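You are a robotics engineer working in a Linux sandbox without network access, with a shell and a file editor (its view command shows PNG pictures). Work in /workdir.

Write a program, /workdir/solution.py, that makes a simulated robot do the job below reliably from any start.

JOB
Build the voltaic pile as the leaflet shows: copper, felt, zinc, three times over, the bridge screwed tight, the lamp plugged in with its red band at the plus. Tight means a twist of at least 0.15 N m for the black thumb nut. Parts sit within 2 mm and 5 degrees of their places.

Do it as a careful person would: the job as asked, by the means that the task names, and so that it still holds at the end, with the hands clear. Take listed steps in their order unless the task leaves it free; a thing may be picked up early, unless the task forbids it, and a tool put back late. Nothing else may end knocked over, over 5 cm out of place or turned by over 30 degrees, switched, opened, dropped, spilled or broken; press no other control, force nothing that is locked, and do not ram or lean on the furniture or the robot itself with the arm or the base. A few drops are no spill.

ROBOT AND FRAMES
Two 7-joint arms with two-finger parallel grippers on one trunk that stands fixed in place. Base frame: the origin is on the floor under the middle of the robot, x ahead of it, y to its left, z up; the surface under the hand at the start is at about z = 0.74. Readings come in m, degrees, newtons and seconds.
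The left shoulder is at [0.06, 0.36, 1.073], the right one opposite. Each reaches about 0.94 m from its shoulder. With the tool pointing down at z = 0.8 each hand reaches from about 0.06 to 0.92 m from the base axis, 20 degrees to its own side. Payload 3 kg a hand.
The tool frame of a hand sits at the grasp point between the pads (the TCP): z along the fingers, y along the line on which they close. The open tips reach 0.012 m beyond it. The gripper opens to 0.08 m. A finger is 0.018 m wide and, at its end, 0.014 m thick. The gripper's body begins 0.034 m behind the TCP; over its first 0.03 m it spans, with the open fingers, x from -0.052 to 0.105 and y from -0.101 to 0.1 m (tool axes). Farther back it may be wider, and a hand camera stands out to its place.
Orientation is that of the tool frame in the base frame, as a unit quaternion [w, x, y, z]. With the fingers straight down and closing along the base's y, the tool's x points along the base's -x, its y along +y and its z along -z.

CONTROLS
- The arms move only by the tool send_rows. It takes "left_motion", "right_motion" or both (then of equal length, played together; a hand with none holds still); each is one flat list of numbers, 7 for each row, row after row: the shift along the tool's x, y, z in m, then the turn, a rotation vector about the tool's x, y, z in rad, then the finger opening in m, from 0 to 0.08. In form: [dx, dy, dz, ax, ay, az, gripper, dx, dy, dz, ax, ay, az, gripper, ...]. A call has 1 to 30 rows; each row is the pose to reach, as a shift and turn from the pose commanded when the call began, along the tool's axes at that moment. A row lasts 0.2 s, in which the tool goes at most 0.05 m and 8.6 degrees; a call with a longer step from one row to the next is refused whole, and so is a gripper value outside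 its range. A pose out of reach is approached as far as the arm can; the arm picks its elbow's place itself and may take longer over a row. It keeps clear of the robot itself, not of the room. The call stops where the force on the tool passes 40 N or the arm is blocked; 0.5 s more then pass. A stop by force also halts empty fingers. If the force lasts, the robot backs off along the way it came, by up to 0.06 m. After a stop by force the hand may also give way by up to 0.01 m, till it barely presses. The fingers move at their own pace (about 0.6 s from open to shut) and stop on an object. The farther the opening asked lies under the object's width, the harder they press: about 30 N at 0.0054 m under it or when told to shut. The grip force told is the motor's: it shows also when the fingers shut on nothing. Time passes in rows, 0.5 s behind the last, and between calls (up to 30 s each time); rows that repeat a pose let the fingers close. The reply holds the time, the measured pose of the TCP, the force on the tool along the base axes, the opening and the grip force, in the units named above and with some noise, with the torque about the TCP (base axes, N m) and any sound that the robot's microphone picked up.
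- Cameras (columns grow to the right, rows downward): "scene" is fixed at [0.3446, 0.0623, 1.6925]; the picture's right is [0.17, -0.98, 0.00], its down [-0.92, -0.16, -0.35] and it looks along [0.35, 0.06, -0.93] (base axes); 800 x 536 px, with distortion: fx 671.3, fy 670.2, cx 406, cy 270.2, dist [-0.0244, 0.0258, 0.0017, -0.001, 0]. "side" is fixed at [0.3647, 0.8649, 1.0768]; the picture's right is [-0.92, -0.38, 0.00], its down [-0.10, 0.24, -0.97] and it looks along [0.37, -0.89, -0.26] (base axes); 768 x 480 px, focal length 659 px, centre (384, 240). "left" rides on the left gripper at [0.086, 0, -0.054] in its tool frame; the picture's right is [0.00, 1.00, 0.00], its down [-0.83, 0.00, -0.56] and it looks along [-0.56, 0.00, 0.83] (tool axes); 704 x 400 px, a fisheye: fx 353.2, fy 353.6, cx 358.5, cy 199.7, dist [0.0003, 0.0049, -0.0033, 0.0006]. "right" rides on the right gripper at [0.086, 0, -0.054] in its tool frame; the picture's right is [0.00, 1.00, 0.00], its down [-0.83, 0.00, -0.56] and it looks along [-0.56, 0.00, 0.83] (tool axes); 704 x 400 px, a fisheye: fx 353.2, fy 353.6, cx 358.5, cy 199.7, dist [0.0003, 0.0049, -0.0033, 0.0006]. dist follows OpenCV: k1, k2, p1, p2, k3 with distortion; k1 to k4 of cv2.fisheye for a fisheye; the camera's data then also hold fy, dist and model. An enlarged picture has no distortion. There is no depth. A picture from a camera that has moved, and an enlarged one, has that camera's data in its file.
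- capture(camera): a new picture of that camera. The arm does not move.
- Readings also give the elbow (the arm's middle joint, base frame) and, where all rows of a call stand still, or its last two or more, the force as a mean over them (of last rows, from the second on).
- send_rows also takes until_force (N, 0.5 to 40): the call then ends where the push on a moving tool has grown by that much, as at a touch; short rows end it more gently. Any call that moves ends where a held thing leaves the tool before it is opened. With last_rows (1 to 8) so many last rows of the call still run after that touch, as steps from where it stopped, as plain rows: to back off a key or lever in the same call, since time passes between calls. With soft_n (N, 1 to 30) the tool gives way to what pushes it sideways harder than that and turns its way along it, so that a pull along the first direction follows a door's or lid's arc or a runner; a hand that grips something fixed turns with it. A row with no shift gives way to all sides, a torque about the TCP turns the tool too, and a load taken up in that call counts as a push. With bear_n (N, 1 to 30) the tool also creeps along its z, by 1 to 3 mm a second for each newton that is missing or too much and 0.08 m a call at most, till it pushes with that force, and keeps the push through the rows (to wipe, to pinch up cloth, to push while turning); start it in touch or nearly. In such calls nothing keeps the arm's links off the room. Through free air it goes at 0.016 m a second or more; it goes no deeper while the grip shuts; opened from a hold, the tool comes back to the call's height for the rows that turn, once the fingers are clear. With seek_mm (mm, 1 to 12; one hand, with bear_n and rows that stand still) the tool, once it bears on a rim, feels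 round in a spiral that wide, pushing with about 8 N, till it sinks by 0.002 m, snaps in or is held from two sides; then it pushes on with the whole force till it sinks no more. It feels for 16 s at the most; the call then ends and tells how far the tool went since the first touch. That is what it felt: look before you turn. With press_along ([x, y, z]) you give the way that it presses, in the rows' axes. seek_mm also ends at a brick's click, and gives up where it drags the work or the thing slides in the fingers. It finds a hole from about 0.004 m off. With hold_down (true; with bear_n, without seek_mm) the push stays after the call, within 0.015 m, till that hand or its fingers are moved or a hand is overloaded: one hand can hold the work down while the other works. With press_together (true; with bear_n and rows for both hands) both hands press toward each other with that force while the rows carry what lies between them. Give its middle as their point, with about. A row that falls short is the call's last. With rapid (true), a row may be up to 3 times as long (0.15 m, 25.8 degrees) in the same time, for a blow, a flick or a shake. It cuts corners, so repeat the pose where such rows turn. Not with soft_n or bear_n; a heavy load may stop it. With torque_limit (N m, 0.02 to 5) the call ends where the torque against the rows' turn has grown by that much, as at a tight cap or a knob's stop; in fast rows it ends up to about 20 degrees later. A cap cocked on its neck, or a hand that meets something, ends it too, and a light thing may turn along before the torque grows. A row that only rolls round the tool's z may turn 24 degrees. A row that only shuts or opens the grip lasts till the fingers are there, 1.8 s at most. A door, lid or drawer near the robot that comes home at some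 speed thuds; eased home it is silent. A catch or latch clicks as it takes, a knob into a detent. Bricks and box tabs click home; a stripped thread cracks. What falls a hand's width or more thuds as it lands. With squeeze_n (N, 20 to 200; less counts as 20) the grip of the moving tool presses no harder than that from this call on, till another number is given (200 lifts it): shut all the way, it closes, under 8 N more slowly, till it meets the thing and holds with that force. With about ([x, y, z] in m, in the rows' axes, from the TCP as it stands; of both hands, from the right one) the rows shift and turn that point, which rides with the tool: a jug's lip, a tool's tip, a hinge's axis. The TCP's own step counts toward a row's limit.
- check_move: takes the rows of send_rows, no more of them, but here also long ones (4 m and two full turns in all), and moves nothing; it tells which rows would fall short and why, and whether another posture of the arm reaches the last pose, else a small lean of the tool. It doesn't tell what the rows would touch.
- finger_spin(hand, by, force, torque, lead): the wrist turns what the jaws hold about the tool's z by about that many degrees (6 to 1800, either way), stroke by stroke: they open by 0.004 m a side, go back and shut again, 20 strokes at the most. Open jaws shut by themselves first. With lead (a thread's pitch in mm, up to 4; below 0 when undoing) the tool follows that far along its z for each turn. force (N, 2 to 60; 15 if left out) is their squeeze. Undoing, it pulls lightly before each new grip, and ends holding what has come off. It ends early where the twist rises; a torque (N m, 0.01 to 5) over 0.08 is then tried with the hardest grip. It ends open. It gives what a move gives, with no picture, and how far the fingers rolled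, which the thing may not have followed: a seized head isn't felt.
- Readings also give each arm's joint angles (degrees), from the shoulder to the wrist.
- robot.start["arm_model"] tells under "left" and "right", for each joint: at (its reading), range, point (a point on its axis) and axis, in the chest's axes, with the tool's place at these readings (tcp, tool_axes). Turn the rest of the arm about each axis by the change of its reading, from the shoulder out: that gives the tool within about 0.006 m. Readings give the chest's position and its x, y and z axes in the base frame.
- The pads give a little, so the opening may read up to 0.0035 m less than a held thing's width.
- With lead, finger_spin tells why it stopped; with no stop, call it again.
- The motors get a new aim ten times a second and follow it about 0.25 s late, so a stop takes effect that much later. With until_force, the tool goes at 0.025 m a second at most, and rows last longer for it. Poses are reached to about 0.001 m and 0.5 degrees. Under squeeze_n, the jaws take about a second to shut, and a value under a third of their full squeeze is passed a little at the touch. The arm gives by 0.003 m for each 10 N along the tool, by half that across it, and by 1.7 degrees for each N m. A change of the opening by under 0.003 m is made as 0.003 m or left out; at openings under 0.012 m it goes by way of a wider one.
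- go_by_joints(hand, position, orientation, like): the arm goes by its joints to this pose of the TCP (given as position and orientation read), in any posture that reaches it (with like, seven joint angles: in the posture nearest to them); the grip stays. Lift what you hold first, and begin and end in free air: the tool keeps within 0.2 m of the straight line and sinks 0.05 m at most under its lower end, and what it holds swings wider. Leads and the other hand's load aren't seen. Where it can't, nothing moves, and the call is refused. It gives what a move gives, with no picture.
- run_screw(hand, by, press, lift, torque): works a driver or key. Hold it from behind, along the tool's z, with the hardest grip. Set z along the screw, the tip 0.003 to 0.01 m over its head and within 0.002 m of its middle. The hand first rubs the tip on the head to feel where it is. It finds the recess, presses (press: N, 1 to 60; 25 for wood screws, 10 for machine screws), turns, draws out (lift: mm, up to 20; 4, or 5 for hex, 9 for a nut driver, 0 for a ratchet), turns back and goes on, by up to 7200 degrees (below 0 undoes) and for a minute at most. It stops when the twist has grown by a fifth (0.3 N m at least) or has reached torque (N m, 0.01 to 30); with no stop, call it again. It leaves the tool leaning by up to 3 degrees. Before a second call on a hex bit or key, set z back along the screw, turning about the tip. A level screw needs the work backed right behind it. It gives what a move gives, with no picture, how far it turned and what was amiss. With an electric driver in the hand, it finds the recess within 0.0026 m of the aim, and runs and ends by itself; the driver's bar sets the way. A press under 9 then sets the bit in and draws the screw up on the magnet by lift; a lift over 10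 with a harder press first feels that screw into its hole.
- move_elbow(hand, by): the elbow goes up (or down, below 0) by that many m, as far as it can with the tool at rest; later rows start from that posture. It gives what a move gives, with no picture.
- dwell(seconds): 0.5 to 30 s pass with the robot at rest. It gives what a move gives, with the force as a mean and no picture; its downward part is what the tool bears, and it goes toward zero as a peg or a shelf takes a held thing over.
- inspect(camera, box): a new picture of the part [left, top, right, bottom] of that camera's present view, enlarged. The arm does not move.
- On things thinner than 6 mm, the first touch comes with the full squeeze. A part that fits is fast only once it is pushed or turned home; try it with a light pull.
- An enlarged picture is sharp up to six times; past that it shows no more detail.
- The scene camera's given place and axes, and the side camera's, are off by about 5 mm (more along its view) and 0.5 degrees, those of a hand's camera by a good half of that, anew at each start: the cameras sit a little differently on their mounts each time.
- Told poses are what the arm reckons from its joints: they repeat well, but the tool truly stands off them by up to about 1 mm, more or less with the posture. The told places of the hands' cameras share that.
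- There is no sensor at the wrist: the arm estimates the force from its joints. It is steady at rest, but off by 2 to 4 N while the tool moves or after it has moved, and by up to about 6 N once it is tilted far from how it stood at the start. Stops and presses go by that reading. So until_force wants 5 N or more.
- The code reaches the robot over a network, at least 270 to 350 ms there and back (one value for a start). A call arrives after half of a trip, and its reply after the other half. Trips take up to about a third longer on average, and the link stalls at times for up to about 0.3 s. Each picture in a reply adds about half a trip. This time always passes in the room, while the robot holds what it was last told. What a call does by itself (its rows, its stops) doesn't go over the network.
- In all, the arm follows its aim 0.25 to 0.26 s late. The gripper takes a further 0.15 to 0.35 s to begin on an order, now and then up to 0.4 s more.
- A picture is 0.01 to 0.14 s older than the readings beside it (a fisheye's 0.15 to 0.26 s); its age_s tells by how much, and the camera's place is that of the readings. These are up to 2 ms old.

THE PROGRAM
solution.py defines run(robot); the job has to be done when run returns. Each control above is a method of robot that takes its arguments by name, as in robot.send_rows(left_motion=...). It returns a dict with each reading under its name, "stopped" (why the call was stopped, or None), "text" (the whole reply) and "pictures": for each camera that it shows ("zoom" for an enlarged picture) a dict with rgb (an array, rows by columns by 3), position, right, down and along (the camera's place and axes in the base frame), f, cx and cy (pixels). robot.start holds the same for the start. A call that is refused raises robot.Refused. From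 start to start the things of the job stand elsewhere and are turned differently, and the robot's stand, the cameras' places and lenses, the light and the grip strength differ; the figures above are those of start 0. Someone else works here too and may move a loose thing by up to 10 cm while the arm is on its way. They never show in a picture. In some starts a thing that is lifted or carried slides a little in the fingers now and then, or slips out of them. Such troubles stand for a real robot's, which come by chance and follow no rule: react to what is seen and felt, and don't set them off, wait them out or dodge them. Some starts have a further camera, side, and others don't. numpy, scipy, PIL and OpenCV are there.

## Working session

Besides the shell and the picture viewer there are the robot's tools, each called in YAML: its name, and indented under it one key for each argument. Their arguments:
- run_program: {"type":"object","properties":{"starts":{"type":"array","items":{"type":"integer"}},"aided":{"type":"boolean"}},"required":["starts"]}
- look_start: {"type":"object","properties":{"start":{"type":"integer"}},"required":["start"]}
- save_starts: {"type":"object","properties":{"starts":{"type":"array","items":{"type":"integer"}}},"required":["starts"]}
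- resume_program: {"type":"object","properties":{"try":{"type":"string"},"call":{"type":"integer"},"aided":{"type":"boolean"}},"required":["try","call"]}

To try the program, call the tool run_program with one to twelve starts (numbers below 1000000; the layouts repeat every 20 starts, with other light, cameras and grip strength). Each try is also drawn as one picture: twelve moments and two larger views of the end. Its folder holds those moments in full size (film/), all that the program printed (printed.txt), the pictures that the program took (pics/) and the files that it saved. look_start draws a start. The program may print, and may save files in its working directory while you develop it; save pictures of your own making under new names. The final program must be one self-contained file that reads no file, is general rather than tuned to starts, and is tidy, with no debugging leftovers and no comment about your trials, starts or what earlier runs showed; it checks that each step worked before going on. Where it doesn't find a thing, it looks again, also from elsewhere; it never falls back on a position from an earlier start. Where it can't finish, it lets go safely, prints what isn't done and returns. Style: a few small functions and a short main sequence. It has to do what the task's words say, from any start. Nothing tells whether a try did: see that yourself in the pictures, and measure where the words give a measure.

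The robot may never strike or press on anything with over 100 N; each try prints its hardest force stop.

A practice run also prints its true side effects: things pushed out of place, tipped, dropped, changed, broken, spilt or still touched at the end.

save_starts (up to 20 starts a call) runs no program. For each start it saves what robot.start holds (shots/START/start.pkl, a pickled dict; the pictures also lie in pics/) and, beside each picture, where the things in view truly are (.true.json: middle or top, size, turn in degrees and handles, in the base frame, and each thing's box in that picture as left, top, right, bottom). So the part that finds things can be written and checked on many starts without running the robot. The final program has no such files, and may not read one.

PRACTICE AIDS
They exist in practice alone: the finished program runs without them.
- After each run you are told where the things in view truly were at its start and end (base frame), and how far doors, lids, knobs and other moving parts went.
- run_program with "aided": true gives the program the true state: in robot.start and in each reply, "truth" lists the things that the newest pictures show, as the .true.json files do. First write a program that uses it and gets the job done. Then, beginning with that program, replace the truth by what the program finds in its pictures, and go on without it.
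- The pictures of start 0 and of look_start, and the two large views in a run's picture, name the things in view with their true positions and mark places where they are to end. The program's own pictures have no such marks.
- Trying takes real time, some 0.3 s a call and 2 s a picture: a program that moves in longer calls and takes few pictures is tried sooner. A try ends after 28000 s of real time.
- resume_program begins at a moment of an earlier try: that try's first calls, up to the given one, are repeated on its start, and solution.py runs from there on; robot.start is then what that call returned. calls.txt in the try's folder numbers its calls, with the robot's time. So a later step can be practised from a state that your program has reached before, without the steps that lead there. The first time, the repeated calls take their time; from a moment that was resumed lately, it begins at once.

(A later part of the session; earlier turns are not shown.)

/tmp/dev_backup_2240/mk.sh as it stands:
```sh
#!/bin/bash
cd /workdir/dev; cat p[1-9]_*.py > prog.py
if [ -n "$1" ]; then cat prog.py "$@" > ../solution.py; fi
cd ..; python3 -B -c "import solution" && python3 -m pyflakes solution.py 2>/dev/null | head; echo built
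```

```bash
cd /workdir; grep -h "spin<\|screw_on<adv" runs/046_start121/log.txt runs/046_start123/log.txt | cut -c1-260 | sed "s/'torque': 0.25, 'lead': 1.25//"; sed -n '/step 13/,$p' runs/046_start124/log.txt | cut -c1-170 | head -30
```

```text
[279 653s] R screw_on<advance [512.2 173.5 833.1] F [-1.0, -0.1, 1.7] o 24.6 29.3 {'until_force': 6} stopped in row 5 (right hand): the force on the tool changed by as much as was asked; the commanded pose now l   E-137
[280 703s] R spin<tighten [512.4 172.9 830.6] F [-0.7, 0.7, 1.2] o 38.8 0.0 {'by': 720, 'force': 15, }   720.0 E-169
[282 756s] R spin<tighten [512.4 172.2 828.5] F [0.9, 1.0, 0.6] o 38.8 0.1 {'by': 720, 'force': 15, }   720.0 E-179
[284 810s] R spin<tighten [512.3 172.4 826.1] F [-0.1, 1.0, 0.4] o 39.6 0.0 {'by': 720, 'force': 15, } the twist at the wrist rose to the torque asked for  661.0 E-142
[286 841s] R spin<tighten [511.8 172.8 825.7] F [0.9, 0.1, 0.1] o 38.4 0.0 {'by': 720, 'force': 40, } the twist at the wrist rose to the torque asked for  164.0 E-188
[288 857s] R spin<tighten [511.9 173.2 826.1] F [0.4, -0.3, 0.4] o 38.8 0.0 {'by': 720, 'force': 40, } the twist at the wrist rose to the torque asked for  18.0 E-174
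[290 896s] R spin<tighten [511.8 172.3 826. ] F [0.1, 0.5, 0.6] o 38.4 0.1 {'by': 720, 'force': 40, } the twist at the wrist rose to the torque asked for  165.0 E-186
[292 934s] R spin<tighten [511.7 172.6 826. ] F [-0.3, 0.5, -0.3] o 38.2 0.0 {'by': 720, 'force': 40, } the twist at the wrist rose to the torque asked for  165.0 E-164
[294 978s] R spin<tighten [511.5 172.6 826.1] F [0.2, 1.0, 0.2] o 38.4 0.1 {'by': 720, 'force': 40, } the twist at the wrist rose to the torque asked for  344.0 E-182
[296 993s] R spin<tighten [511.6 173.4 826.3] F [-0.2, 0.3, 0.3] o 38.2 0.2 {'by': 720, 'force': 40, } the twist at the wrist rose to the torque asked for  2.0 E-176
[312 1029s] R screw_on<advance [576.3 137.9 833.1] F [-0.5, 0.7, 0.7] o 24.4 29.1 {'until_force': 6} stopped in row 4 (right hand): the force on the tool changed by as much as was asked; the commanded pose now l   E-194
[313 1080s] R spin<tighten [576.2 136.6 830.5] F [0.2, 0.4, 0.3] o 38.8 0.1 {'by': 720, 'force': 15, }   720.0 E-199
[315 1132s] R spin<tighten [576.4 136.5 827.8] F [0.6, 0.1, 0.2] o 38.8 0.1 {'by': 720, 'force': 15, }   720.0 E-198
[317 1189s] R spin<tighten [575.8 136.2 826.7] F [-0.1, -0.1, -0.3] o 38.8 0.1 {'by': 720, 'force': 15, }   720.0 E-198
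[319 1204s] R spin<tighten [575.8 137.8 825.8] F [-0.3, -0.2, -0.4] o 38.8 0.0 {'by': 720, 'force': 40, } the twist at the wrist rose to the torque asked for  2.0 E-192
[321 1247s] R spin<tighten [574.9 135.8 826.1] F [-0.3, 1.1, 0.3] o 38.6 0.1 {'by': 720, 'force': 40, } the twist at the wrist rose to the torque asked for  293.0 E-180
[323 1286s] R spin<tighten [576.1 136.6 824.7] F [-0.5, -0.4, -0.7] o 38.8 0.0 {'by': 720, 'force': 40, } the twist at the wrist rose to the torque asked for  165.0 E-188
[325 1326s] R spin<tighten [575.7 135.9 826. ] F [0.2, 0.2, 0.2] o 38.2 0.0 {'by': 720, 'force': 40, } the twist at the wrist rose to the torque asked for  179.0 E-194
[327 1340s] R spin<tighten [576.1 138.8 826.1] F [-0.1, 0.0, 0.8] o 38.4 0.0 {'by': 720, 'force': 40, } the twist at the wrist rose to the torque asked for  2.0 E-193
[267 618s] R screw_on<advance [637.8  25.  833.1] F [2.1, 2.0, -0.6] o 24.7 24.2 {'until_force': 6} stopped in row 5 (right hand): the force on the tool changed by as much as was asked; the commanded pose now l   E-245
[268 668s] R spin<tighten [637.7  24.5 831.4] F [0.2, 1.2, -0.6] o 38.8 0.1 {'by': 720, 'force': 15, }   720.0 E-249
[270 721s] R spin<tighten [637.1  24.5 828.4] F [-1.2, 1.4, -0.4] o 38.8 0.2 {'by': 720, 'force': 15, }   720.0 E-251
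[272 781s] R spin<tighten [637.1  24.1 826.6] F [-1.0, 1.2, -0.3] o 38.6 0.1 {'by': 720, 'force': 15, } the twist at the wrist rose to the torque asked for  647.0 E-226
[274 797s] R spin<tighten [637.4  25.1 826.3] F [0.6, 0.8, -0.5] o 38.6 0.0 {'by': 720, 'force': 40, } the twist at the wrist rose to the torque asked for  1.0 E-246
[276 813s] R spin<tighten [637.4  24.6 826.6] F [0.0, 0.6, -0.6] o 38.4 0.1 {'by': 720, 'force': 40, } the twist at the wrist rose to the torque asked for  2.0 E-243
[292 849s] R screw_on<advance [661.4  95.  832.8] F [0.5, 0.9, 1.0] o 24.6 24.2 {'until_force': 6} stopped in row 4 (right hand): the force on the tool changed by as much as was asked; the commanded pose now l   E-208
[293 899s] R spin<tighten [661.5  94.3 831. ] F [1.0, 0.4, -0.1] o 38.8 0.1 {'by': 720, 'force': 15, }   720.0 E-204
[295 952s] R spin<tighten [661.4  93.9 828.6] F [0.4, 0.2, -0.2] o 38.8 0.1 {'by': 720, 'force': 15, }   720.0 E-205
[297 1011s] R spin<tighten [661.3  94.  826.8] F [0.7, 1.2, -1.6] o 38.8 0.1 {'by': 720, 'force': 15, } the twist at the wrist rose to the torque asked for  575.0 E-208
[299 1026s] R spin<tighten [661.8  94.8 826.2] F [0.1, 0.5, 0.3] o 38.6 0.1 {'by': 720, 'force': 40, } the twist at the wrist rose to the torque asked for  2.0 E-204
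[301 1064s] R spin<tighten [661.6  95.1 826.2] F [-0.3, -0.1, 0.1] o 38.8 0.1 {'by': 720, 'force': 40, } the twist at the wrist rose to the torque asked for  165.0 E-207
[303 1123s] R spin<tighten [662.3  93.5 826.5] F [1.0, -0.1, -1.0] o 38.8 0.0 {'by': 720, 'force': 40, } the twist at the wrist rose to the torque asked for  224.0 E-233
[305 1140s] R spin<tighten [661.8  94.1 826. ] F [-1.0, -1.6, -0.8] o 38.6 0.0 {'by': 720, 'force': 40, } the twist at the wrist rose to the torque asked for  2.0 E-203
[325 1081s] ==== step 13 plug
[326 1085s] L travel<park [378.8 439.5 998.9] F [-0.6, -2.1, -1.2] o 38.6 0.1     E306
[327 1090s] R travel<pick_up [ 496.8 -110.   862.5] F [-1.6, -0.8, 0.6] o 30.4 0.1     E-276
[328 1092s] R travel<pick_up [502.3 -95.7 855.3] F [-0.8, -1.7, 0.1] o 30.4 0.0     E-266
[329 1094s] R travel<pick_up [502.9 -95.4 828. ] F [-1.5, -0.5, 0.0] o 30.4 0.1     E-260
[330 1094s]   fit pick_up plug [499.1 -81.6 750.3] y61.2 t90.0 q0.59 p0.67 d [-0.1 -0.4 -0.1 -0.  -0.   0.2]
[331 1101s] R close_on<pick_up [503.3 -96.4 792.2] F [-0.9, -1.0, 0.9] o 30.4 0.1 {'until_force': 15}    E-252
[332 1104s] R close_on<pick_up [502.3 -95.5 768.3] F [-1.4, -1.7, 1.3] o 30.4 0.1 {'until_force': 8}    E-244
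[333 1106s] R grip<close_on [502.3 -95.5 768.3] F [-1.4, -1.5, 1.0] o 0.0 18.7     E-244
[334 1107s] R grip<close_on [502.3 -95.5 768.3] F [-1.2, -1.9, 1.4] o 30.0 0.0     E-244
[334 1107s] PRINT Step 13: the fingers didn't close well on the plug.
[335 1109s] R travel<watch [502.5 -95.8 854.8] F [-0.9, -0.2, 0.0] o 30.0 0.0     E-268
[336 1112s] R travel<watch [510.2 -87.1 877.3] F [-0.6, -1.7, -0.1] o 80.0 0.1     E-273
[337 1114s] R travel<watch [516.7 -77.  900.8] F [-1.8, -0.1, -1.0] o 80.0 0.1     E-261
[338 1116s] R travel<watch [524.7 -68.7 923. ] F [-0.7, -1.5, -1.2] o 80.0 0.0     E-237
[339 1118s] R travel<watch [529.7 -62.3 938.7] F [0.3, -0.4, -0.5] o 80.0 0.0     E-215
[341 1118s]   fit scan plug [421.8 -74.5 750.4] y61.2 t90.0 q0.80 p0.95 d [ 0.1  0.  -0.   0.   0.  -0.2]
[342 1125s] R travel<pick_up [501.3 -70.7 915.5] F [-0.5, -0.1, -0.1] o 29.6 0.1     E-255
[343 1128s] R travel<pick_up [472.7 -76.7 893.3] F [-0.3, -1.3, -0.8] o 29.6 0.1     E-278
[344 1130s] R travel<pick_up [444.  -84.4 869.3] F [-1.1, -0.5, -1.1] o 29.6 0.0     E-280
[345 1132s] R travel<pick_up [426.  -90.1 854.6] F [-0.9, -1.4, 0.2] o 29.6 0.1     E-268
[346 1134s] R travel<pick_up [424.7 -88.5 827.5] F [-1.7, -1.0, -0.1] o 29.6 0.0     E-256
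[347 1134s]   fit pick_up plug [421.5 -74.7 750.3] y61.1 t90.0 q0.72 p0.81 d [-0.3 -0.2 -0.1 -0.  -0.  -0.1]
[348 1142s] R close_on<pick_up [424.9 -88.4 792.9] F [-0.7, -0.6, 1.2] o 29.6 0.0 {'until_force': 15}    E-243
[349 1144s] R close_on<pick_up [424.8 -89.7 768.2] F [-1.6, -1.4, 0.4] o 29.6 0.0 {'until_force': 8}    E-231
[350 1146s] R grip<close_on [424.8 -89.7 768.2] F [-1.5, -1.2, 0.9] o 21.2 25.6     E-231
[351 1149s] R close_on<pick_up [425.2 -89.4 787.8] F [-1.5, -1.4, -0.1] o 21.2 26.7     E-240
[351 1149s] STOP plug table [ 425.6 -171.   768.1] y29.9 t119.8
[352 1152s] R travel<hover [425.2 -89.8 868.4] F [-0.4, -0.1, -0.4] o 21.2 26.5     E-276
[353 1154s] R travel<hover [ 425.3 -108.1  868.6] F [-1.5, -1.2, 0.2] o 21.2 26.4     E-294
```

```bash
cd /workdir/dev; cp -r /workdir/dev /tmp/dev_backup_2345; sed -i 's/^DROP_STEPS=.*/DROP_STEPS={2,7,10,11,12,13}/' drop.py; ./mk.sh dbg.py drop.py
```

```text
built
```

run_program:
  starts: [28,29,32,33,35,37]
  aided: true

```text
start 28: the program ran to its end; ended at 1586 s after 552 calls; force stops 0; side effects: none; picture: runs/047_start28/film.png
truly, at the start (base frame, m): pile stand middle [0.643, 0.107, 0.78], turned -16.0 degrees; copper disc middle [0.687, 0.404, 0.759], turned -78.0 degrees; felt disc middle [0.546, 0.373, 0.76], turned -78.0 degrees; zinc disc middle [0.563, -0.072, 0.759], turned -90.0 degrees; copper disc middle [0.562, 0.299, 0.759], turned -78.0 degrees; felt disc middle [0.707, -0.072, 0.76], turned -90.0 degrees; zinc disc middle [0.632, 0.314, 0.759], turned -78.0 degrees; copper disc middle [0.635, -0.072, 0.759], turned -90.0 degrees; felt disc middle [0.703, 0.329, 0.76], turned -78.0 degrees; zinc disc middle [0.616, 0.389, 0.759], turned -78.0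 degrees; brass bridge middle [0.685, -0.14, 0.759], turned 0.0 degrees; black thumb nut middle [0.683, -0.19, 0.755], turned -122.0 degrees; black thumb nut middle [0.625, -0.194, 0.755], turned -90.0 degrees; lamp plug middle [0.497, -0.091, 0.75], turned -159.0 degrees; disc board middle [0.624, 0.351, 0.75], turned -78.0 degrees; fittings board middle [0.635, -0.125, 0.753], turned -90.0 degrees
truly, at the end (base frame, m): pile stand middle [0.642, 0.107, 0.78], turned -16.0 degrees; copper disc middle [0.583, 0.124, 0.795], turned -106.0 degrees; felt disc middle [0.583, 0.124, 0.772], turned 110.0 degrees; zinc disc middle [0.583, 0.123, 0.804], turned -68.0 degrees; copper disc middle [0.583, 0.124, 0.781], turned -102.0 degrees; felt disc middle [0.583, 0.124, 0.8], turned -37.0 degrees; zinc disc middle [0.583, 0.124, 0.791], turned -106.0 degrees; copper disc middle [0.583, 0.123, 0.767], turned -66.0 degrees; felt disc middle [0.583, 0.124, 0.786], turned -113.0 degrees; zinc disc middle [0.583, 0.124, 0.777], turned -108.0 degrees; brass bridge middle [0.618, 0.114, 0.809], turned 165.0 degrees; black thumb nut middle [0.654, 0.103, 0.818], turned 48.0 degrees; black thumb nut middle [0.583, 0.124, 0.818], turned -32.0 degrees; lamp plug middle [0.717, 0.085, 0.771], turned -16.0 degrees; disc board middle [0.624, 0.351, 0.75], turned -78.0 degrees; orange t-shirt middle [0.589, 0.697, 0.771], its own corners (two of the hem, then the upper outer ends) [[0.621, 0.708, 0.749], [0.595, 0.715, 0.741], [0.531, 0.783, 0.741], [0.616, 0.597, 0.742]], the middle of its top edge [0.545, 0.68, 0.742], 21% lying open
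Step 2: the part slipped out of the fingers.
Step 7: the part slipped out of the fingers.
Step 10: the part slipped out of the fingers.
Step 11: the part slipped out of the fingers.
Step 12: the part slipped out of the fingers.
Step 13: the part slipped out of the fingers.
The pile is built.

start 29: the program ran to its end; ended at 2112 s after 728 calls; force stops 0; side effects: none; picture: runs/047_start29/film.png
truly, at the start (base frame, m): pile stand middle [0.738, 0.151, 0.78], turned 144.0 degrees; copper disc middle [0.807, 0.463, 0.759], turned -87.0 degrees; felt disc middle [0.664, 0.455, 0.76], turned -87.0 degrees; zinc disc middle [0.663, -0.022, 0.759], turned -90.0 degrees; copper disc middle [0.668, 0.38, 0.759], turned -87.0 degrees; felt disc middle [0.807, -0.022, 0.76], turned -90.0 degrees; zinc disc middle [0.739, 0.383, 0.759], turned -87.0 degrees; copper disc middle [0.735, -0.022, 0.759], turned -90.0 degrees; felt disc middle [0.811, 0.387, 0.76], turned -87.0 degrees; zinc disc middle [0.735, 0.459, 0.759], turned -87.0 degrees; brass bridge middle [0.785, -0.09, 0.759], turned 0.0 degrees; black thumb nut middle [0.807, -0.129, 0.755], turned 17.0 degrees; black thumb nut middle [0.707, -0.111, 0.755], turned 12.0 degrees; lamp plug middle [0.581, -0.066, 0.75], turned -168.0 degrees; disc board middle [0.737, 0.421, 0.75], turned -87.0 degrees; fittings board middle [0.735, -0.075, 0.753], turned -90.0 degrees
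truly, at the end (base frame, m): pile stand middle [0.737, 0.151, 0.78], turned 143.0 degrees; copper disc middle [0.787, 0.114, 0.767], turned -118.0 degrees; felt disc middle [0.787, 0.114, 0.786], turned -115.0 degrees; zinc disc middle [0.787, 0.114, 0.804], turned -82.0 degrees; copper disc middle [0.787, 0.113, 0.781], turned -107.0 degrees; felt disc middle [0.787, 0.114, 0.8], turned -123.0 degrees; zinc disc middle [0.788, 0.114, 0.791], turned -110.0 degrees; copper disc middle [0.787, 0.114, 0.795], turned -52.0 degrees; felt disc middle [0.787, 0.114, 0.772], turned -20.0 degrees; zinc disc middle [0.787, 0.114, 0.777], turned -118.0 degrees; brass bridge middle [0.758, 0.136, 0.809], turned -37.0 degrees; black thumb nut middle [0.787, 0.114, 0.818], turned -173.0 degrees; black thumb nut middle [0.728, 0.158, 0.818], turned -14.0 degrees; lamp plug middle [0.675, 0.198, 0.771], turned 143.0 degrees; disc board middle [0.737, 0.421, 0.75], turned -87.0 degrees
Step 2: the part slipped out of the fingers.
Step 7: the part slipped out of the fingers.
Step 7: no hand can take the copper where it lies.
Step 7: the part slipped out of the fingers.
Step 10: the part slipped out of the fingers.
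Step 11: the part slipped out of the fingers.
Step 12: the part slipped out of the fingers.
Step 12: no hand can take the nut where it lies.
Step 12: no hand can take the nut where it lies.
Step 12: no hand can take the nut where it lies.
Step 12: no hand can take the nut where it lies.
Step 12: no hand can take the nut where it lies.
Step 13: the part slipped out of the fingers.
The pile is built.

start 32: the program ran to its end; ended at 1594 s after 576 calls; force stops 0; side effects: none; picture: runs/047_start32/film.png
truly, at the start (base frame, m): pile stand middle [0.648, 0.018, 0.78], turned -164.0 degrees; copper disc middle [0.799, 0.294, 0.759], turned -82.0 degrees; felt disc middle [0.656, 0.274, 0.76], turned -82.0 degrees; zinc disc middle [0.663, -0.171, 0.759], turned -91.0 degrees; copper disc middle [0.667, 0.199, 0.759], turned -82.0 degrees; felt disc middle [0.807, -0.172, 0.76], turned -90.0 degrees; zinc disc middle [0.738, 0.209, 0.759], turned -82.0 degrees; copper disc middle [0.735, -0.172, 0.759], turned -90.0 degrees; felt disc middle [0.809, 0.218, 0.76], turned -82.0 degrees; zinc disc middle [0.728, 0.284, 0.759], turned -82.0 degrees; brass bridge middle [0.785, -0.24, 0.759], turned 0.0 degrees; black thumb nut middle [0.832, -0.29, 0.755], turned -121.0 degrees; black thumb nut middle [0.756, -0.295, 0.755], turned 116.0 degrees; lamp plug middle [0.642, -0.205, 0.758], turned 58.0 degrees; disc board middle [0.733, 0.246, 0.75], turned -82.0 degrees; fittings board middle [0.735, -0.225, 0.753], turned -90.0 degrees
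truly, at the end (base frame, m): pile stand middle [0.647, 0.017, 0.78], turned -164.0 degrees; copper disc middle [0.706, 0.035, 0.767], turned -101.0 degrees; felt disc middle [0.706, 0.035, 0.772], turned -75.0 degrees; zinc disc middle [0.706, 0.035, 0.777], turned -78.0 degrees; copper disc middle [0.706, 0.035, 0.781], turned -102.0 degrees; felt disc middle [0.707, 0.034, 0.8], turned -51.0 degrees; zinc disc middle [0.706, 0.035, 0.791], turned -92.0 degrees; copper disc middle [0.707, 0.035, 0.795], turned 0.0 degrees; felt disc middle [0.707, 0.035, 0.786], turned -108.0 degrees; zinc disc middle [0.706, 0.035, 0.804], turned -100.0 degrees; brass bridge middle [0.671, 0.024, 0.809], turned 16.0 degrees; black thumb nut middle [0.812, -0.11, 0.753], turned -1.0 degrees; black thumb nut middle [0.707, 0.034, 0.818], turned 135.0 degrees; lamp plug middle [0.642, -0.205, 0.758], turned -27.0 degrees; orange t-shirt middle [0.689, 0.597, 0.771], its own corners (two of the hem, then the upper outer ends) [[0.721, 0.608, 0.749], [0.695, 0.615, 0.741], [0.631, 0.683, 0.741], [0.716, 0.497, 0.742]], the middle of its top edge [0.645, 0.58, 0.742], 21% lying open
Step 2: the part slipped out of the fingers.
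Step 7: the part slipped out of the fingers.
Step 10: the part slipped out of the fingers.
Step 11: the part slipped out of the fingers.
Step 12: the part slipped out of the fingers.
Step 12: the nut is no longer where it was.
Step 12: no hand can take the nut where it lies.
Step 12: no hand can take the nut where it lies.
Step 12: no hand can take the nut where it lies.
Step 12: no hand can take the nut where it lies.
Step 12: no hand can take the nut where it lies.
Step 12: no hand can take the nut where it lies.
Step 12: no hand can take the nut where it lies.
Step 12: no hand can take the nut where it lies.
Step 12: no hand can take the nut where it lies.
Step 12: no hand can take the nut where it lies.
Step 12: no hand can take the nut where it lies.
Step 12: no hand can take the nut where it lies.
Giving up: the nut wouldn't go on.
Not done: nut, plug.

start 33: the program ran to its end; ended at 1713 s after 600 calls; force stops 0; side effects: none; picture: runs/047_start33/film.png
truly, at the start (base frame, m): pile stand middle [0.594, 0.029, 0.78], turned -156.0 degrees; copper disc middle [0.747, 0.318, 0.759], turned -83.0 degrees; felt disc middle [0.604, 0.299, 0.76], turned -83.0 degrees; zinc disc middle [0.623, -0.171, 0.759], turned -88.0 degrees; copper disc middle [0.614, 0.224, 0.759], turned -83.0 degrees; felt disc middle [0.767, -0.166, 0.76], turned -88.0 degrees; zinc disc middle [0.685, 0.233, 0.759], turned -83.0 degrees; copper disc middle [0.695, -0.168, 0.759], turned -88.0 degrees; felt disc middle [0.757, 0.242, 0.76], turned -83.0 degrees; zinc disc middle [0.675, 0.308, 0.759], turned -83.0 degrees; brass bridge middle [0.747, -0.235, 0.759], turned 2.0 degrees; black thumb nut middle [0.764, -0.288, 0.755], turned -88.0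 degrees; black thumb nut middle [0.689, -0.291, 0.755], turned -88.0 degrees; lamp plug middle [0.54, -0.282, 0.75], turned -86.0 degrees; disc board middle [0.68, 0.271, 0.75], turned -83.0 degrees; fittings board middle [0.697, -0.221, 0.753], turned -88.0 degrees
truly, at the end (base frame, m): pile stand middle [0.593, 0.029, 0.78], turned -156.0 degrees; copper disc middle [0.649, 0.053, 0.78], turned -100.0 degrees; felt disc middle [0.649, 0.053, 0.785], turned -102.0 degrees; zinc disc middle [0.649, 0.053, 0.777], turned -74.0 degrees; copper disc middle [0.649, 0.053, 0.794], turned -111.0 degrees; felt disc middle [0.65, 0.054, 0.799], turned -52.0 degrees; zinc disc middle [0.649, 0.053, 0.79], turned -88.0 degrees; copper disc middle [0.649, 0.053, 0.767], turned -66.0 degrees; felt disc middle [0.649, 0.053, 0.772], turned -79.0 degrees; zinc disc middle [0.65, 0.054, 0.804], turned -104.0 degrees; brass bridge middle [0.616, 0.039, 0.809], turned 24.0 degrees; black thumb nut middle [0.582, 0.024, 0.818], turned 70.0 degrees; black thumb nut middle [0.65, 0.053, 0.817], turned -113.0 degrees; lamp plug middle [0.521, -0.002, 0.771], turned -156.0 degrees; orange t-shirt middle [0.639, 0.597, 0.771], its own corners (two of the hem, then the upper outer ends) [[0.671, 0.608, 0.749], [0.645, 0.615, 0.741], [0.581, 0.683, 0.741], [0.666, 0.497, 0.742]], the middle of its top edge [0.595, 0.58, 0.742], 21% lying open; disc board middle [0.68, 0.271, 0.75], turned -83.0 degrees
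Step 2: the part slipped out of the fingers.
Step 7: the part slipped out of the fingers.
Step 10: the part slipped out of the fingers.
Step 11: the part slipped out of the fingers.
Step 12: the part slipped out of the fingers.
Step 13: the plug is no longer where it was.
Step 13: the part slipped out of the fingers.
The pile is built.

start 35: the program ran to its end; ended at 1605 s after 533 calls; force stops 0; side effects: none; picture: runs/047_start35/film.png
truly, at the start (base frame, m): pile stand middle [0.626, 0.027, 0.78], turned -172.0 degrees; copper disc middle [0.749, 0.298, 0.759], turned -90.0 degrees; felt disc middle [0.605, 0.298, 0.76], turned -90.0 degrees; zinc disc middle [0.621, -0.173, 0.759], turned -87.0 degrees; copper disc middle [0.604, 0.222, 0.759], turned -90.0 degrees; felt disc middle [0.765, -0.167, 0.76], turned -87.0 degrees; zinc disc middle [0.676, 0.222, 0.759], turned -90.0 degrees; copper disc middle [0.693, -0.17, 0.759], turned -87.0 degrees; felt disc middle [0.748, 0.222, 0.76], turned -90.0 degrees; zinc disc middle [0.677, 0.298, 0.759], turned -90.0 degrees; brass bridge middle [0.746, -0.236, 0.759], turned 3.0 degrees; black thumb nut middle [0.783, -0.297, 0.755], turned 83.0 degrees; black thumb nut middle [0.688, -0.293, 0.755], turned -87.0 degrees; lamp plug middle [0.52, -0.151, 0.75], turned 146.0 degrees; fittings board middle [0.695, -0.223, 0.753], turned -87.0 degrees; disc board middle [0.676, 0.26, 0.75], turned -90.0 degrees
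truly, at the end (base frame, m): pile stand middle [0.624, 0.027, 0.78], turned -173.0 degrees; copper disc middle [0.685, 0.035, 0.767], turned -108.0 degrees; felt disc middle [0.685, 0.034, 0.785], turned -100.0 degrees; zinc disc middle [0.685, 0.034, 0.79], turned -74.0 degrees; copper disc middle [0.686, 0.035, 0.78], turned -97.0 degrees; felt disc middle [0.685, 0.035, 0.799], turned -61.0 degrees; zinc disc middle [0.685, 0.035, 0.777], turned -97.0 degrees; copper disc middle [0.685, 0.035, 0.794], turned -64.0 degrees; felt disc middle [0.685, 0.035, 0.772], turned 69.0 degrees; zinc disc middle [0.686, 0.035, 0.804], turned -114.0 degrees; brass bridge middle [0.65, 0.031, 0.809], turned -173.0 degrees; black thumb nut middle [0.686, 0.035, 0.817], turned 87.0 degrees; black thumb nut middle [0.613, 0.025, 0.818], turned 58.0 degrees; lamp plug middle [0.547, 0.017, 0.771], turned -173.0 degrees; orange t-shirt middle [0.639, 0.597, 0.771], its own corners (two of the hem, then the upper outer ends) [[0.671, 0.608, 0.749], [0.645, 0.615, 0.741], [0.581, 0.683, 0.741], [0.666, 0.497, 0.742]], the middle of its top edge [0.595, 0.58, 0.742], 21% lying open; disc board middle [0.676, 0.26, 0.75], turned -90.0 degrees
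Step 2: the part slipped out of the fingers.
Step 7: the part slipped out of the fingers.
Step 10: the part slipped out of the fingers.
Step 11: the part slipped out of the fingers.
Step 12: the part slipped out of the fingers.
Step 13: the part slipped out of the fingers.
The pile is built.

start 37: the program ran to its end; ended at 2065 s after 754 calls; force stops 0; side effects: none; picture: runs/047_start37/film.png
truly, at the start (base frame, m): pile stand middle [0.552, 0.097, 0.78], turned 161.0 degrees; copper disc middle [0.718, 0.335, 0.759], turned -92.0 degrees; felt disc middle [0.574, 0.341, 0.76], turned -92.0 degrees; zinc disc middle [0.575, -0.125, 0.759], turned -91.0 degrees; copper disc middle [0.571, 0.265, 0.759], turned -92.0 degrees; felt disc middle [0.719, -0.128, 0.76], turned -91.0 degrees; zinc disc middle [0.643, 0.262, 0.759], turned -92.0 degrees; copper disc middle [0.647, -0.127, 0.759], turned -91.0 degrees; felt disc middle [0.715, 0.259, 0.76], turned -92.0 degrees; zinc disc middle [0.646, 0.338, 0.759], turned -92.0 degrees; brass bridge middle [0.696, -0.196, 0.759], turned -1.0 degrees; black thumb nut middle [0.693, -0.244, 0.755], turned 46.0 degrees; black thumb nut middle [0.635, -0.249, 0.755], turned -91.0 degrees; lamp plug middle [0.52, -0.238, 0.755], turned 179.0 degrees; disc board middle [0.645, 0.3, 0.75], turned -92.0 degrees; fittings board middle [0.646, -0.18, 0.753], turned -91.0 degrees
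truly, at the end (base frame, m): pile stand middle [0.551, 0.097, 0.78], turned 161.0 degrees; copper disc middle [0.609, 0.077, 0.795], turned -113.0 degrees; felt disc middle [0.609, 0.077, 0.786], turned -129.0 degrees; zinc disc middle [0.609, 0.077, 0.777], turned -75.0 degrees; copper disc middle [0.609, 0.077, 0.781], turned -116.0 degrees; felt disc middle [0.609, 0.077, 0.8], turned -59.0 degrees; zinc disc middle [0.609, 0.077, 0.791], turned -114.0 degrees; copper disc middle [0.609, 0.077, 0.767], turned -86.0 degrees; felt disc middle [0.609, 0.077, 0.772], turned -65.0 degrees; zinc disc middle [0.609, 0.077, 0.805], turned -121.0 degrees; brass bridge middle [0.574, 0.09, 0.809], turned 161.0 degrees; black thumb nut middle [0.539, 0.101, 0.818], turned 28.0 degrees; black thumb nut middle [0.609, 0.077, 0.818], turned 77.0 degrees; lamp plug middle [0.477, 0.123, 0.771], turned 161.0 degrees; orange t-shirt middle [0.589, 0.647, 0.771], its own corners (two of the hem, then the upper outer ends) [[0.621, 0.658, 0.749], [0.595, 0.665, 0.741], [0.531, 0.733, 0.741], [0.616, 0.547, 0.742]], the middle of its top edge [0.545, 0.63, 0.742], 21% lying open; disc board middle [0.645, 0.3, 0.75], turned -92.0 degrees
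Step 1: the part slipped out of the fingers.
Step 2: the part slipped out of the fingers.
Step 7: the part slipped out of the fingers.
Step 10: the part slipped out of the fingers.
Step 11: the part slipped out of the fingers.
Step 12: the part slipped out of the fingers.
Step 13: the part slipped out of the fingers.
The pile is built.
```

```bash
cd /workdir; sed -n '/step 12/,$p' runs/047_start32/log.txt | grep -v "travel<" | cut -c1-170 | head -40; sed -n '/step 12/,/step 13/p' runs/047_start29/log.txt | grep -v "travel<" | cut -c1-170 | head -70
```

```text
[413 1070s] ==== step 12 nut
[415 1077s] R lift_elbow<travel [ 380.4 -379.4 1001.1] F [-0.6, -1.8, -0.1] o 34.0 0.1 {'by': 0.3}    E-403
[418 1082s]   fit pick_up nut [ 831.7 -288.9  748. ] y-19.6 t0.0 q0.68 p0.82 d [ 0.3  0.9  0.  -0.   0.  -0. ]
[419 1088s] R close_on<pick_up [ 832.1 -288.9  788.5] F [0.4, 0.1, 2.1] o 34.0 0.0 {'until_force': 15}    E-316
[420 1091s] R close_on<pick_up [ 832.1 -288.7  764.3] F [1.0, -0.7, 1.6] o 34.0 0.1 {'until_force': 8}    E-316
[421 1093s] R grip<close_on [ 832.1 -288.7  764.2] F [1.0, -0.6, 1.6] o 24.4 44.2     E-316
[422 1095s] R close_on<pick_up [ 832.  -289.1  784.3] F [-0.1, -1.4, 0.0] o 24.4 44.0     E-316
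[422 1095s] STOP nut seat [636.9  14.4 826.4] y76.3 t179.7
[424 1101s] DROP nut [ 727.1 -124.8  865.8] y52.7 t179.7
[427 1105s] TRUTH [([0.73, -0.123, 0.753], 90), ([0.707, 0.034, 0.818], 0)]
[429 1109s] R grip<travel [ 727.1 -124.8  866.1] F [-0.3, -1.0, 0.5] o 36.0 0.1     E-260
[429 1109s] PRINT Step 12: the part slipped out of the fingers.
[432 1112s]   fit scan nut [ 729.2 -130.4  752.5] y89.8 t90.0 q0.71 p0.88 d [ 0.2 -0.1  0.  -0.  -0.  -0.2]
[436 1130s]   fit pick_up nut [ 729.1 -131.6  760.5] y89.8 t90.0 q0.00 p0.00 d [-0.1 -1.3  8.   0.  -0.  -0. ]
[436 1130s] PRINT Step 12: the nut is no longer where it was.
[440 1138s] R retreat<travel [ 736.8 -121.9  894.7] F [0.0, 0.9, -0.5] o 80.0 0.0     E-223
[441 1141s] R retreat<travel [ 594.5 -197.8  958. ] F [-0.3, -0.1, 1.9] o 80.0 0.0     E-251
[442 1143s] R retreat<travel [ 499.6 -250.  1000. ] F [0.2, 0.5, 0.4] o 80.0 0.0 {'position': [0.5, -0.25, 1.0], 'orientation': [0, 0, 1, 0], 'like': [7.9, -21.1, 6.7, 13
[445 1146s]   fit scan nut [ 811.4 -117.4  752.5] y88.2 t90.0 q0.61 p0.82 d [-0.1 -0.1  0.   0.  -0.  -1.5]
[447 1158s]   fit pick_up nut [ 811.5 -117.4  752.5] y88.4 t90.0 q0.60 p0.82 d [ 0.1  0.1  0.   0.  -0.   0.2]
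[449 1164s]   fit pick_up nut [ 811.6 -117.3  752.5] y88.3 t90.0 q0.60 p0.71 d [ 0.1  0.  -0.  -0.   0.  -0. ]
[451 1170s]   fit pick_up nut [ 811.5 -117.6  752.5] y88.1 t90.0 q0.59 p0.90 d [-0.2 -0.3  0.  -0.   0.  -0.2]
[453 1176s]   fit pick_up nut [ 811.4 -117.3  752.5] y88.3 t90.0 q0.62 p0.82 d [-0.1  0.4 -0.   0.  -0.   0.1]
[453 1176s] PRINT Step 12: no hand can take the nut where it lies.
[456 1181s]   fit scan nut [ 811.5 -117.4  752.5] y88.4 t90.0 q0.58 p0.82 d [ 0.  -0.2  0.   0.  -0.  -0.4]
[458 1191s]   fit pick_up nut [ 811.3 -117.7  752.5] y88.3 t90.0 q0.60 p0.82 d [-0.3 -0.3  0.   0.  -0.  -0.1]
[460 1198s]   fit pick_up nut [ 811.4 -117.3  752.5] y88.4 t90.0 q0.60 p0.69 d [ 0.1  0.4 -0.  -0.   0.   0. ]
[462 1204s]   fit pick_up nut [ 811.5 -117.3  752.5] y88.1 t90.0 q0.60 p0.91 d [ 0.1 -0.   0.  -0.   0.  -0.2]
[464 1210s]   fit pick_up nut [ 811.5 -117.4  752.5] y88.5 t90.0 q0.58 p0.81 d [-0.  -0.1 -0.   0.  -0.   0.4]
[464 1210s] PRINT Step 12: no hand can take the nut where it lies.
[467 1217s]   fit scan nut [ 811.4 -117.7  752.5] y88.2 t90.0 q0.61 p0.82 d [-0.2 -0.1  0.   0.  -0.  -1. ]
[469 1227s]   fit pick_up nut [ 811.4 -117.4  752.5] y88.3 t90.0 q0.58 p0.82 d [-0.1  0.3  0.  -0.   0.   0. ]
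[471 1232s]   fit pick_up nut [ 811.3 -117.4  752.5] y88.3 t90.0 q0.58 p0.68 d [-0.1 -0.  -0.  -0.   0.   0.1]
[473 1239s]   fit pick_up nut [ 811.6 -117.4  752.6] y88.0 t90.0 q0.57 p0.90 d [ 0.3  0.   0.1 -0.   0.  -0.3]
[475 1244s]   fit pick_up nut [ 811.7 -117.4  752.5] y88.3 t90.0 q0.58 p0.82 d [ 0.1  0.  -0.   0.  -0.   0.3]
[475 1244s] PRINT Step 12: no hand can take the nut where it lies.
[478 1251s]   fit scan nut [ 811.3 -117.4  752.5] y88.5 t90.0 q0.61 p0.83 d [-0.1 -0.3  0.   0.  -0.  -0.9]
[480 1261s]   fit pick_up nut [ 811.4 -117.4  752.5] y88.4 t90.0 q0.58 p0.81 d [ 0.2  0.1  0.   0.  -0.  -0.1]
[482 1267s]   fit pick_up nut [ 811.4 -117.5  752.5] y88.5 t90.0 q0.60 p0.70 d [-0.  -0.1 -0.  -0.   0.   0.1]
[484 1274s]   fit pick_up nut [ 811.6 -117.3  752.5] y88.1 t90.0 q0.56 p0.90 d [ 0.2  0.2  0.  -0.   0.  -0.4]
[468 1230s] ==== step 12 nut
[471 1238s]   fit pick_up nut [ 723.8 -101.7  762.1] y-5.1 t180.0 q0.60 p0.71 d [ 1.2  2.2  0.   0.  -0.  -0. ]
[472 1245s] L close_on<pick_up [ 721.3 -101.5  790.2] F [-0.4, -1.8, 0.5] o 32.4 0.1 {'until_force': 15}    E132
[473 1248s] L close_on<pick_up [ 722.1 -101.6  764.8] F [-2.7, -2.5, 1.1] o 32.4 0.1 {'until_force': 8}    E131
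[474 1250s] L grip<close_on [ 722.2 -101.7  764.9] F [-2.1, -2.6, 0.4] o 24.3 27.1     E131
[475 1252s] L close_on<pick_up [ 721.8 -101.2  784.5] F [0.5, -1.5, -1.3] o 24.3 27.4     E132
[475 1252s] STOP nut table [470.8  31.4 756.8] y-120.0 t149.8
[477 1258s] DROP nut [588.2 -30.8 857. ] y-66.2 t150.0
[480 1263s] TRUTH [([0.788, 0.114, 0.818], 0), ([0.611, -0.035, 0.747], 180)]
[482 1267s] L grip<travel [588.2 -30.7 857. ] F [1.5, -1.2, 0.7] o 36.0 0.1     E325
[482 1267s] PRINT Step 12: the part slipped out of the fingers.
[483 1269s] L lift_elbow<travel [588.  -31.3 857.3] F [1.5, -1.1, 1.5] o 36.0 0.0 {'by': 0.3}    E283
[487 1277s]   fit scan nut [610.9 -35.7 754. ] y-10.0 t180.0 q0.81 p0.96 d [-0.1  0.1  0.  -0.  -0.  -0. ]
[488 1284s] R lift_elbow<travel [618.1 -11.7 938.1] F [-0.2, 0.2, -1.3] o 79.8 0.0 {'by': 0.3}    E-253
[490 1286s]   fit pick_up nut [611.  -35.6 754. ] y-10.0 t180.0 q0.74 p0.91 d [ 0.1  0.1  0.   0.  -0.  -0. ]
[492 1294s]   fit pick_up nut [610.5 -35.5 754. ] y-10.1 t180.0 q0.70 p0.89 d [-0.5  0.1 -0.   0.   0.  -0. ]
[493 1300s] R lift_elbow<travel [618.1 -14.9 851.7] F [1.2, -0.7, -1.0] o 79.8 0.0 {'by': 0.3}    E-267
[495 1304s]   fit pick_up nut [610.9 -35.7 754. ] y-10.1 t180.0 q0.76 p0.93 d [ 0.5 -0.2 -0.  -0.  -0.  -0. ]
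[497 1308s]   fit pick_up nut [611.1 -35.3 754. ] y-10.1 t180.0 q0.74 p0.90 d [ 0.1  0.4  0.   0.   0.  -0. ]
[497 1308s] PRINT Step 12: no hand can take the nut where it lies.
[501 1316s]   fit scan nut [610.9 -35.5 754. ] y-1.2 t180.0 q0.81 p0.98 d [  -0.     0.1   14.   -25.1 -178.2   -0.1]
[503 1324s]   fit pick_up nut [610.9 -35.3 754. ] y-1.2 t180.0 q0.77 p0.91 d [ 0.   0.2  0.  -0.  -0.  -0. ]
[505 1330s]   fit pick_up nut [610.7 -35.5 754. ] y-1.2 t180.0 q0.72 p0.92 d [-0.3 -0.1  0.   0.  -0.  -0. ]
[507 1339s]   fit pick_up nut [611.2 -35.6 754. ] y-1.2 t180.0 q0.74 p0.92 d [ 0.5 -0.1 -0.  -0.  -0.  -0. ]
[509 1346s]   fit pick_up nut [611.2 -35.6 754. ] y-1.2 t180.0 q0.77 p0.92 d [ 0. -0. -0.  0.  0. -0.]
[509 1346s] PRINT Step 12: no hand can take the nut where it lies.
[512 1350s]   fit scan nut [611.  -35.9 754. ] y-1.9 t180.0 q0.82 p0.98 d [   0.    -0.    14.   -18.5 -179.    -0.1]
[514 1358s]   fit pick_up nut [610.9 -35.4 754. ] y-1.9 t180.0 q0.76 p0.93 d [-0.1  0.5  0.  -0.  -0.  -0. ]
[516 1363s]   fit pick_up nut [610.8 -35.4 754. ] y-1.9 t180.0 q0.73 p0.92 d [-0.1  0.   0.   0.   0.  -0. ]
[518 1372s]   fit pick_up nut [611.  -35.8 754. ] y-2.0 t180.0 q0.75 p0.92 d [ 0.2 -0.4 -0.  -0.  -0.  -0. ]
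[520 1379s]   fit pick_up nut [610.8 -35.7 754. ] y-2.0 t180.0 q0.76 p0.93 d [-0.2  0.1  0.   0.   0.  -0. ]
[520 1379s] PRINT Step 12: no hand can take the nut where it lies.
[523 1384s]   fit scan nut [611.1 -35.4 754. ] y2.7 t180.0 q0.81 p0.98 d [ -0.   -0.   14.    4.4 179.9   0.1]
[525 1392s]   fit pick_up nut [610.8 -35.5 754. ] y2.7 t180.0 q0.75 p0.91 d [-0.2 -0.1  0.  -0.  -0.  -0. ]
[527 1398s]   fit pick_up nut [610.8 -35.1 754. ] y2.7 t180.0 q0.71 p0.91 d [ 0.   0.3 -0.   0.   0.  -0. ]
[529 1406s]   fit pick_up nut [611.1 -35.8 754. ] y-0.1 t180.0 q0.73 p0.93 d [ 0.2 -0.6 -0.  -0.   0.   0.3]
[531 1413s]   fit pick_up nut [611.2 -35.6 754. ] y-2.0 t180.0 q0.74 p0.92 d [ 0.2  0.1  0.   0.  -0.   0.1]
[531 1413s] PRINT Step 12: no hand can take the nut where it lies.
[534 1422s]   fit scan nut [610.9 -35.6 754. ] y-0.6 t180.0 q0.78 p0.98 d [  0.   -0.   14.    4.7 179.9   0.1]
[536 1431s]   fit pick_up nut [611.3 -35.4 754. ] y-0.7 t180.0 q0.75 p0.92 d [ 0.4  0.1  0.  -0.  -0.  -0. ]
[538 1440s]   fit pick_up nut [610.7 -35.3 754. ] y-0.7 t180.0 q0.74 p0.92 d [-0.5  0.1 -0.   0.   0.  -0. ]
[540 1450s]   fit pick_up nut [611.  -35.7 754. ] y-0.7 t180.0 q0.75 p0.91 d [ 0.3 -0.4  0.  -0.  -0.  -0. ]
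[542 1455s]   fit pick_up nut [611.1 -35.5 754. ] y-0.7 t180.0 q0.77 p0.93 d [ 0.1  0.2 -0.   0.   0.  -0. ]
[542 1455s] PRINT Step 12: no hand can take the nut where it lies.
[545 1460s]   fit scan nut [611.1 -35.6 754. ] y-2.9 t180.0 q0.82 p0.98 d [  0.1  -0.   14.   -0.7 180.    0.1]
[547 1469s]   fit pick_up nut [611.1 -35.5 754. ] y-2.9 t180.0 q0.75 p0.91 d [ 0.   0.2  0.  -0.  -0.  -0. ]
[549 1478s]   fit pick_up nut [610.7 -35.2 754. ] y-2.9 t180.0 q0.73 p0.90 d [-0.4  0.3 -0.   0.   0.  -0. ]
[552 1494s] L lift_elbow<travel [585.7  11.5 867.5] F [-0.7, -1.8, 0.2] o 33.0 0.1 {'by': 0.3}    E274
[555 1498s]   fit pick_up nut [611.5 -33.8 754. ] y-2.9 t180.0 q0.56 p0.82 d [ 0.8  1.4  0.  -0.   0.  -0. ]
[556 1506s] L close_on<pick_up [611.1 -33.7 782.1] F [-0.3, -1.4, 1.1] o 33.0 0.0 {'until_force': 15}    E240
[557 1509s] L close_on<pick_up [610.5 -34.9 757.5] F [-1.1, -3.3, 3.2] o 33.3 0.4 {'until_force': 8}    E233
[558 1511s] L grip<close_on [610.4 -34.4 757.1] F [-0.3, -1.8, 3.0] o 24.3 26.8     E233
[559 1513s] L close_on<pick_up [611.  -33.9 776.2] F [-0.7, -3.1, 0.7] o 24.3 27.0     E238
[559 1513s] STOP nut table [470.   28.8 757. ] y-90.0 t159.9
[561 1518s] L lift_elbow<travel [611.4 -34.3 857.7] F [0.0, -3.4, -0.6] o 24.3 26.7 {'by': 0.3}    E233
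[564 1523s]   fit check_load nut [469.8  29.7 801.1] y-90.1 t179.8 q0.81 p0.81 d [-0.   0.1 -2.   0.2 -0.  -0. ]
[564 1523s]   fit check_load nut [469.8  29.7 801.1] y-90.1 t179.8 q0.81 p0.80 d [-0. -0. -0.  0.  0. -0.]
[566 1530s] L lay_down<advance [470.1  29.1 759.4] F [-0.4, -1.3, 1.1] o 24.3 26.7 {'until_force': 6} stopped in row 15 (left hand): the force on the tool changed by as m
[567 1532s] L grip<let_go [470.1  29.1 759.4] F [-0.3, -1.3, 0.8] o 34.2 0.0     E197
[572 1544s] R lift_elbow<travel [457.7 -23.9 875. ] F [0.0, 1.4, -2.1] o 32.7 0.1 {'by': 0.3}    E-209
[575 1548s]   fit pick_up nut [470.3  28.4 762. ] y-90.0 t179.8 q0.52 p0.97 d [ 0.3 -2.   8.  -0.1  0.2 -0. ]
[577 1555s]   fit pick_up nut [470.1  28.4 762. ] y-90.1 t179.9 q0.60 p0.98 d [-0.2  0.   0.   0.1 -0.3 -0. ]
[578 1563s] R close_on<pick_up [470.5  35.2 785.1] F [-1.5, 0.3, -2.6] o 32.7 0.0 {'until_force': 15}    E-142
[579 1566s] R close_on<pick_up [470.   35.  759.9] F [-0.6, -0.2, -1.9] o 32.7 0.0 {'until_force': 8}    E-137
[580 1568s] R grip<close_on [470.   35.  759.9] F [-0.5, -0.2, -2.0] o 24.0 26.9     E-137
[581 1570s] R close_on<pick_up [469.8  35.  780. ] F [-0.2, 0.3, -3.3] o 24.0 26.9     E-141
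[581 1570s] STOP nut table [473.2  24.5 758.7] y120.1 t150.1
[584 1577s] R lift_elbow<travel [470.7  30.8 860.3] F [0.9, 0.3, -1.2] o 24.0 27.2 {'by': 0.3}    E-217
[588 1583s]   fit check_load nut [473.   25.1 801.2] y119.2 t103.1 q0.42 p0.80 d [-1.3  2.9 -0.8 -2.5 -1.6 -0.7]
[588 1583s]   fit check_load nut [473.1  25.3 801. ] y119.9 t100.1 q0.31 p0.81 d [ 0.1  0.2 -0.2 -0.  -0.   0. ]
```

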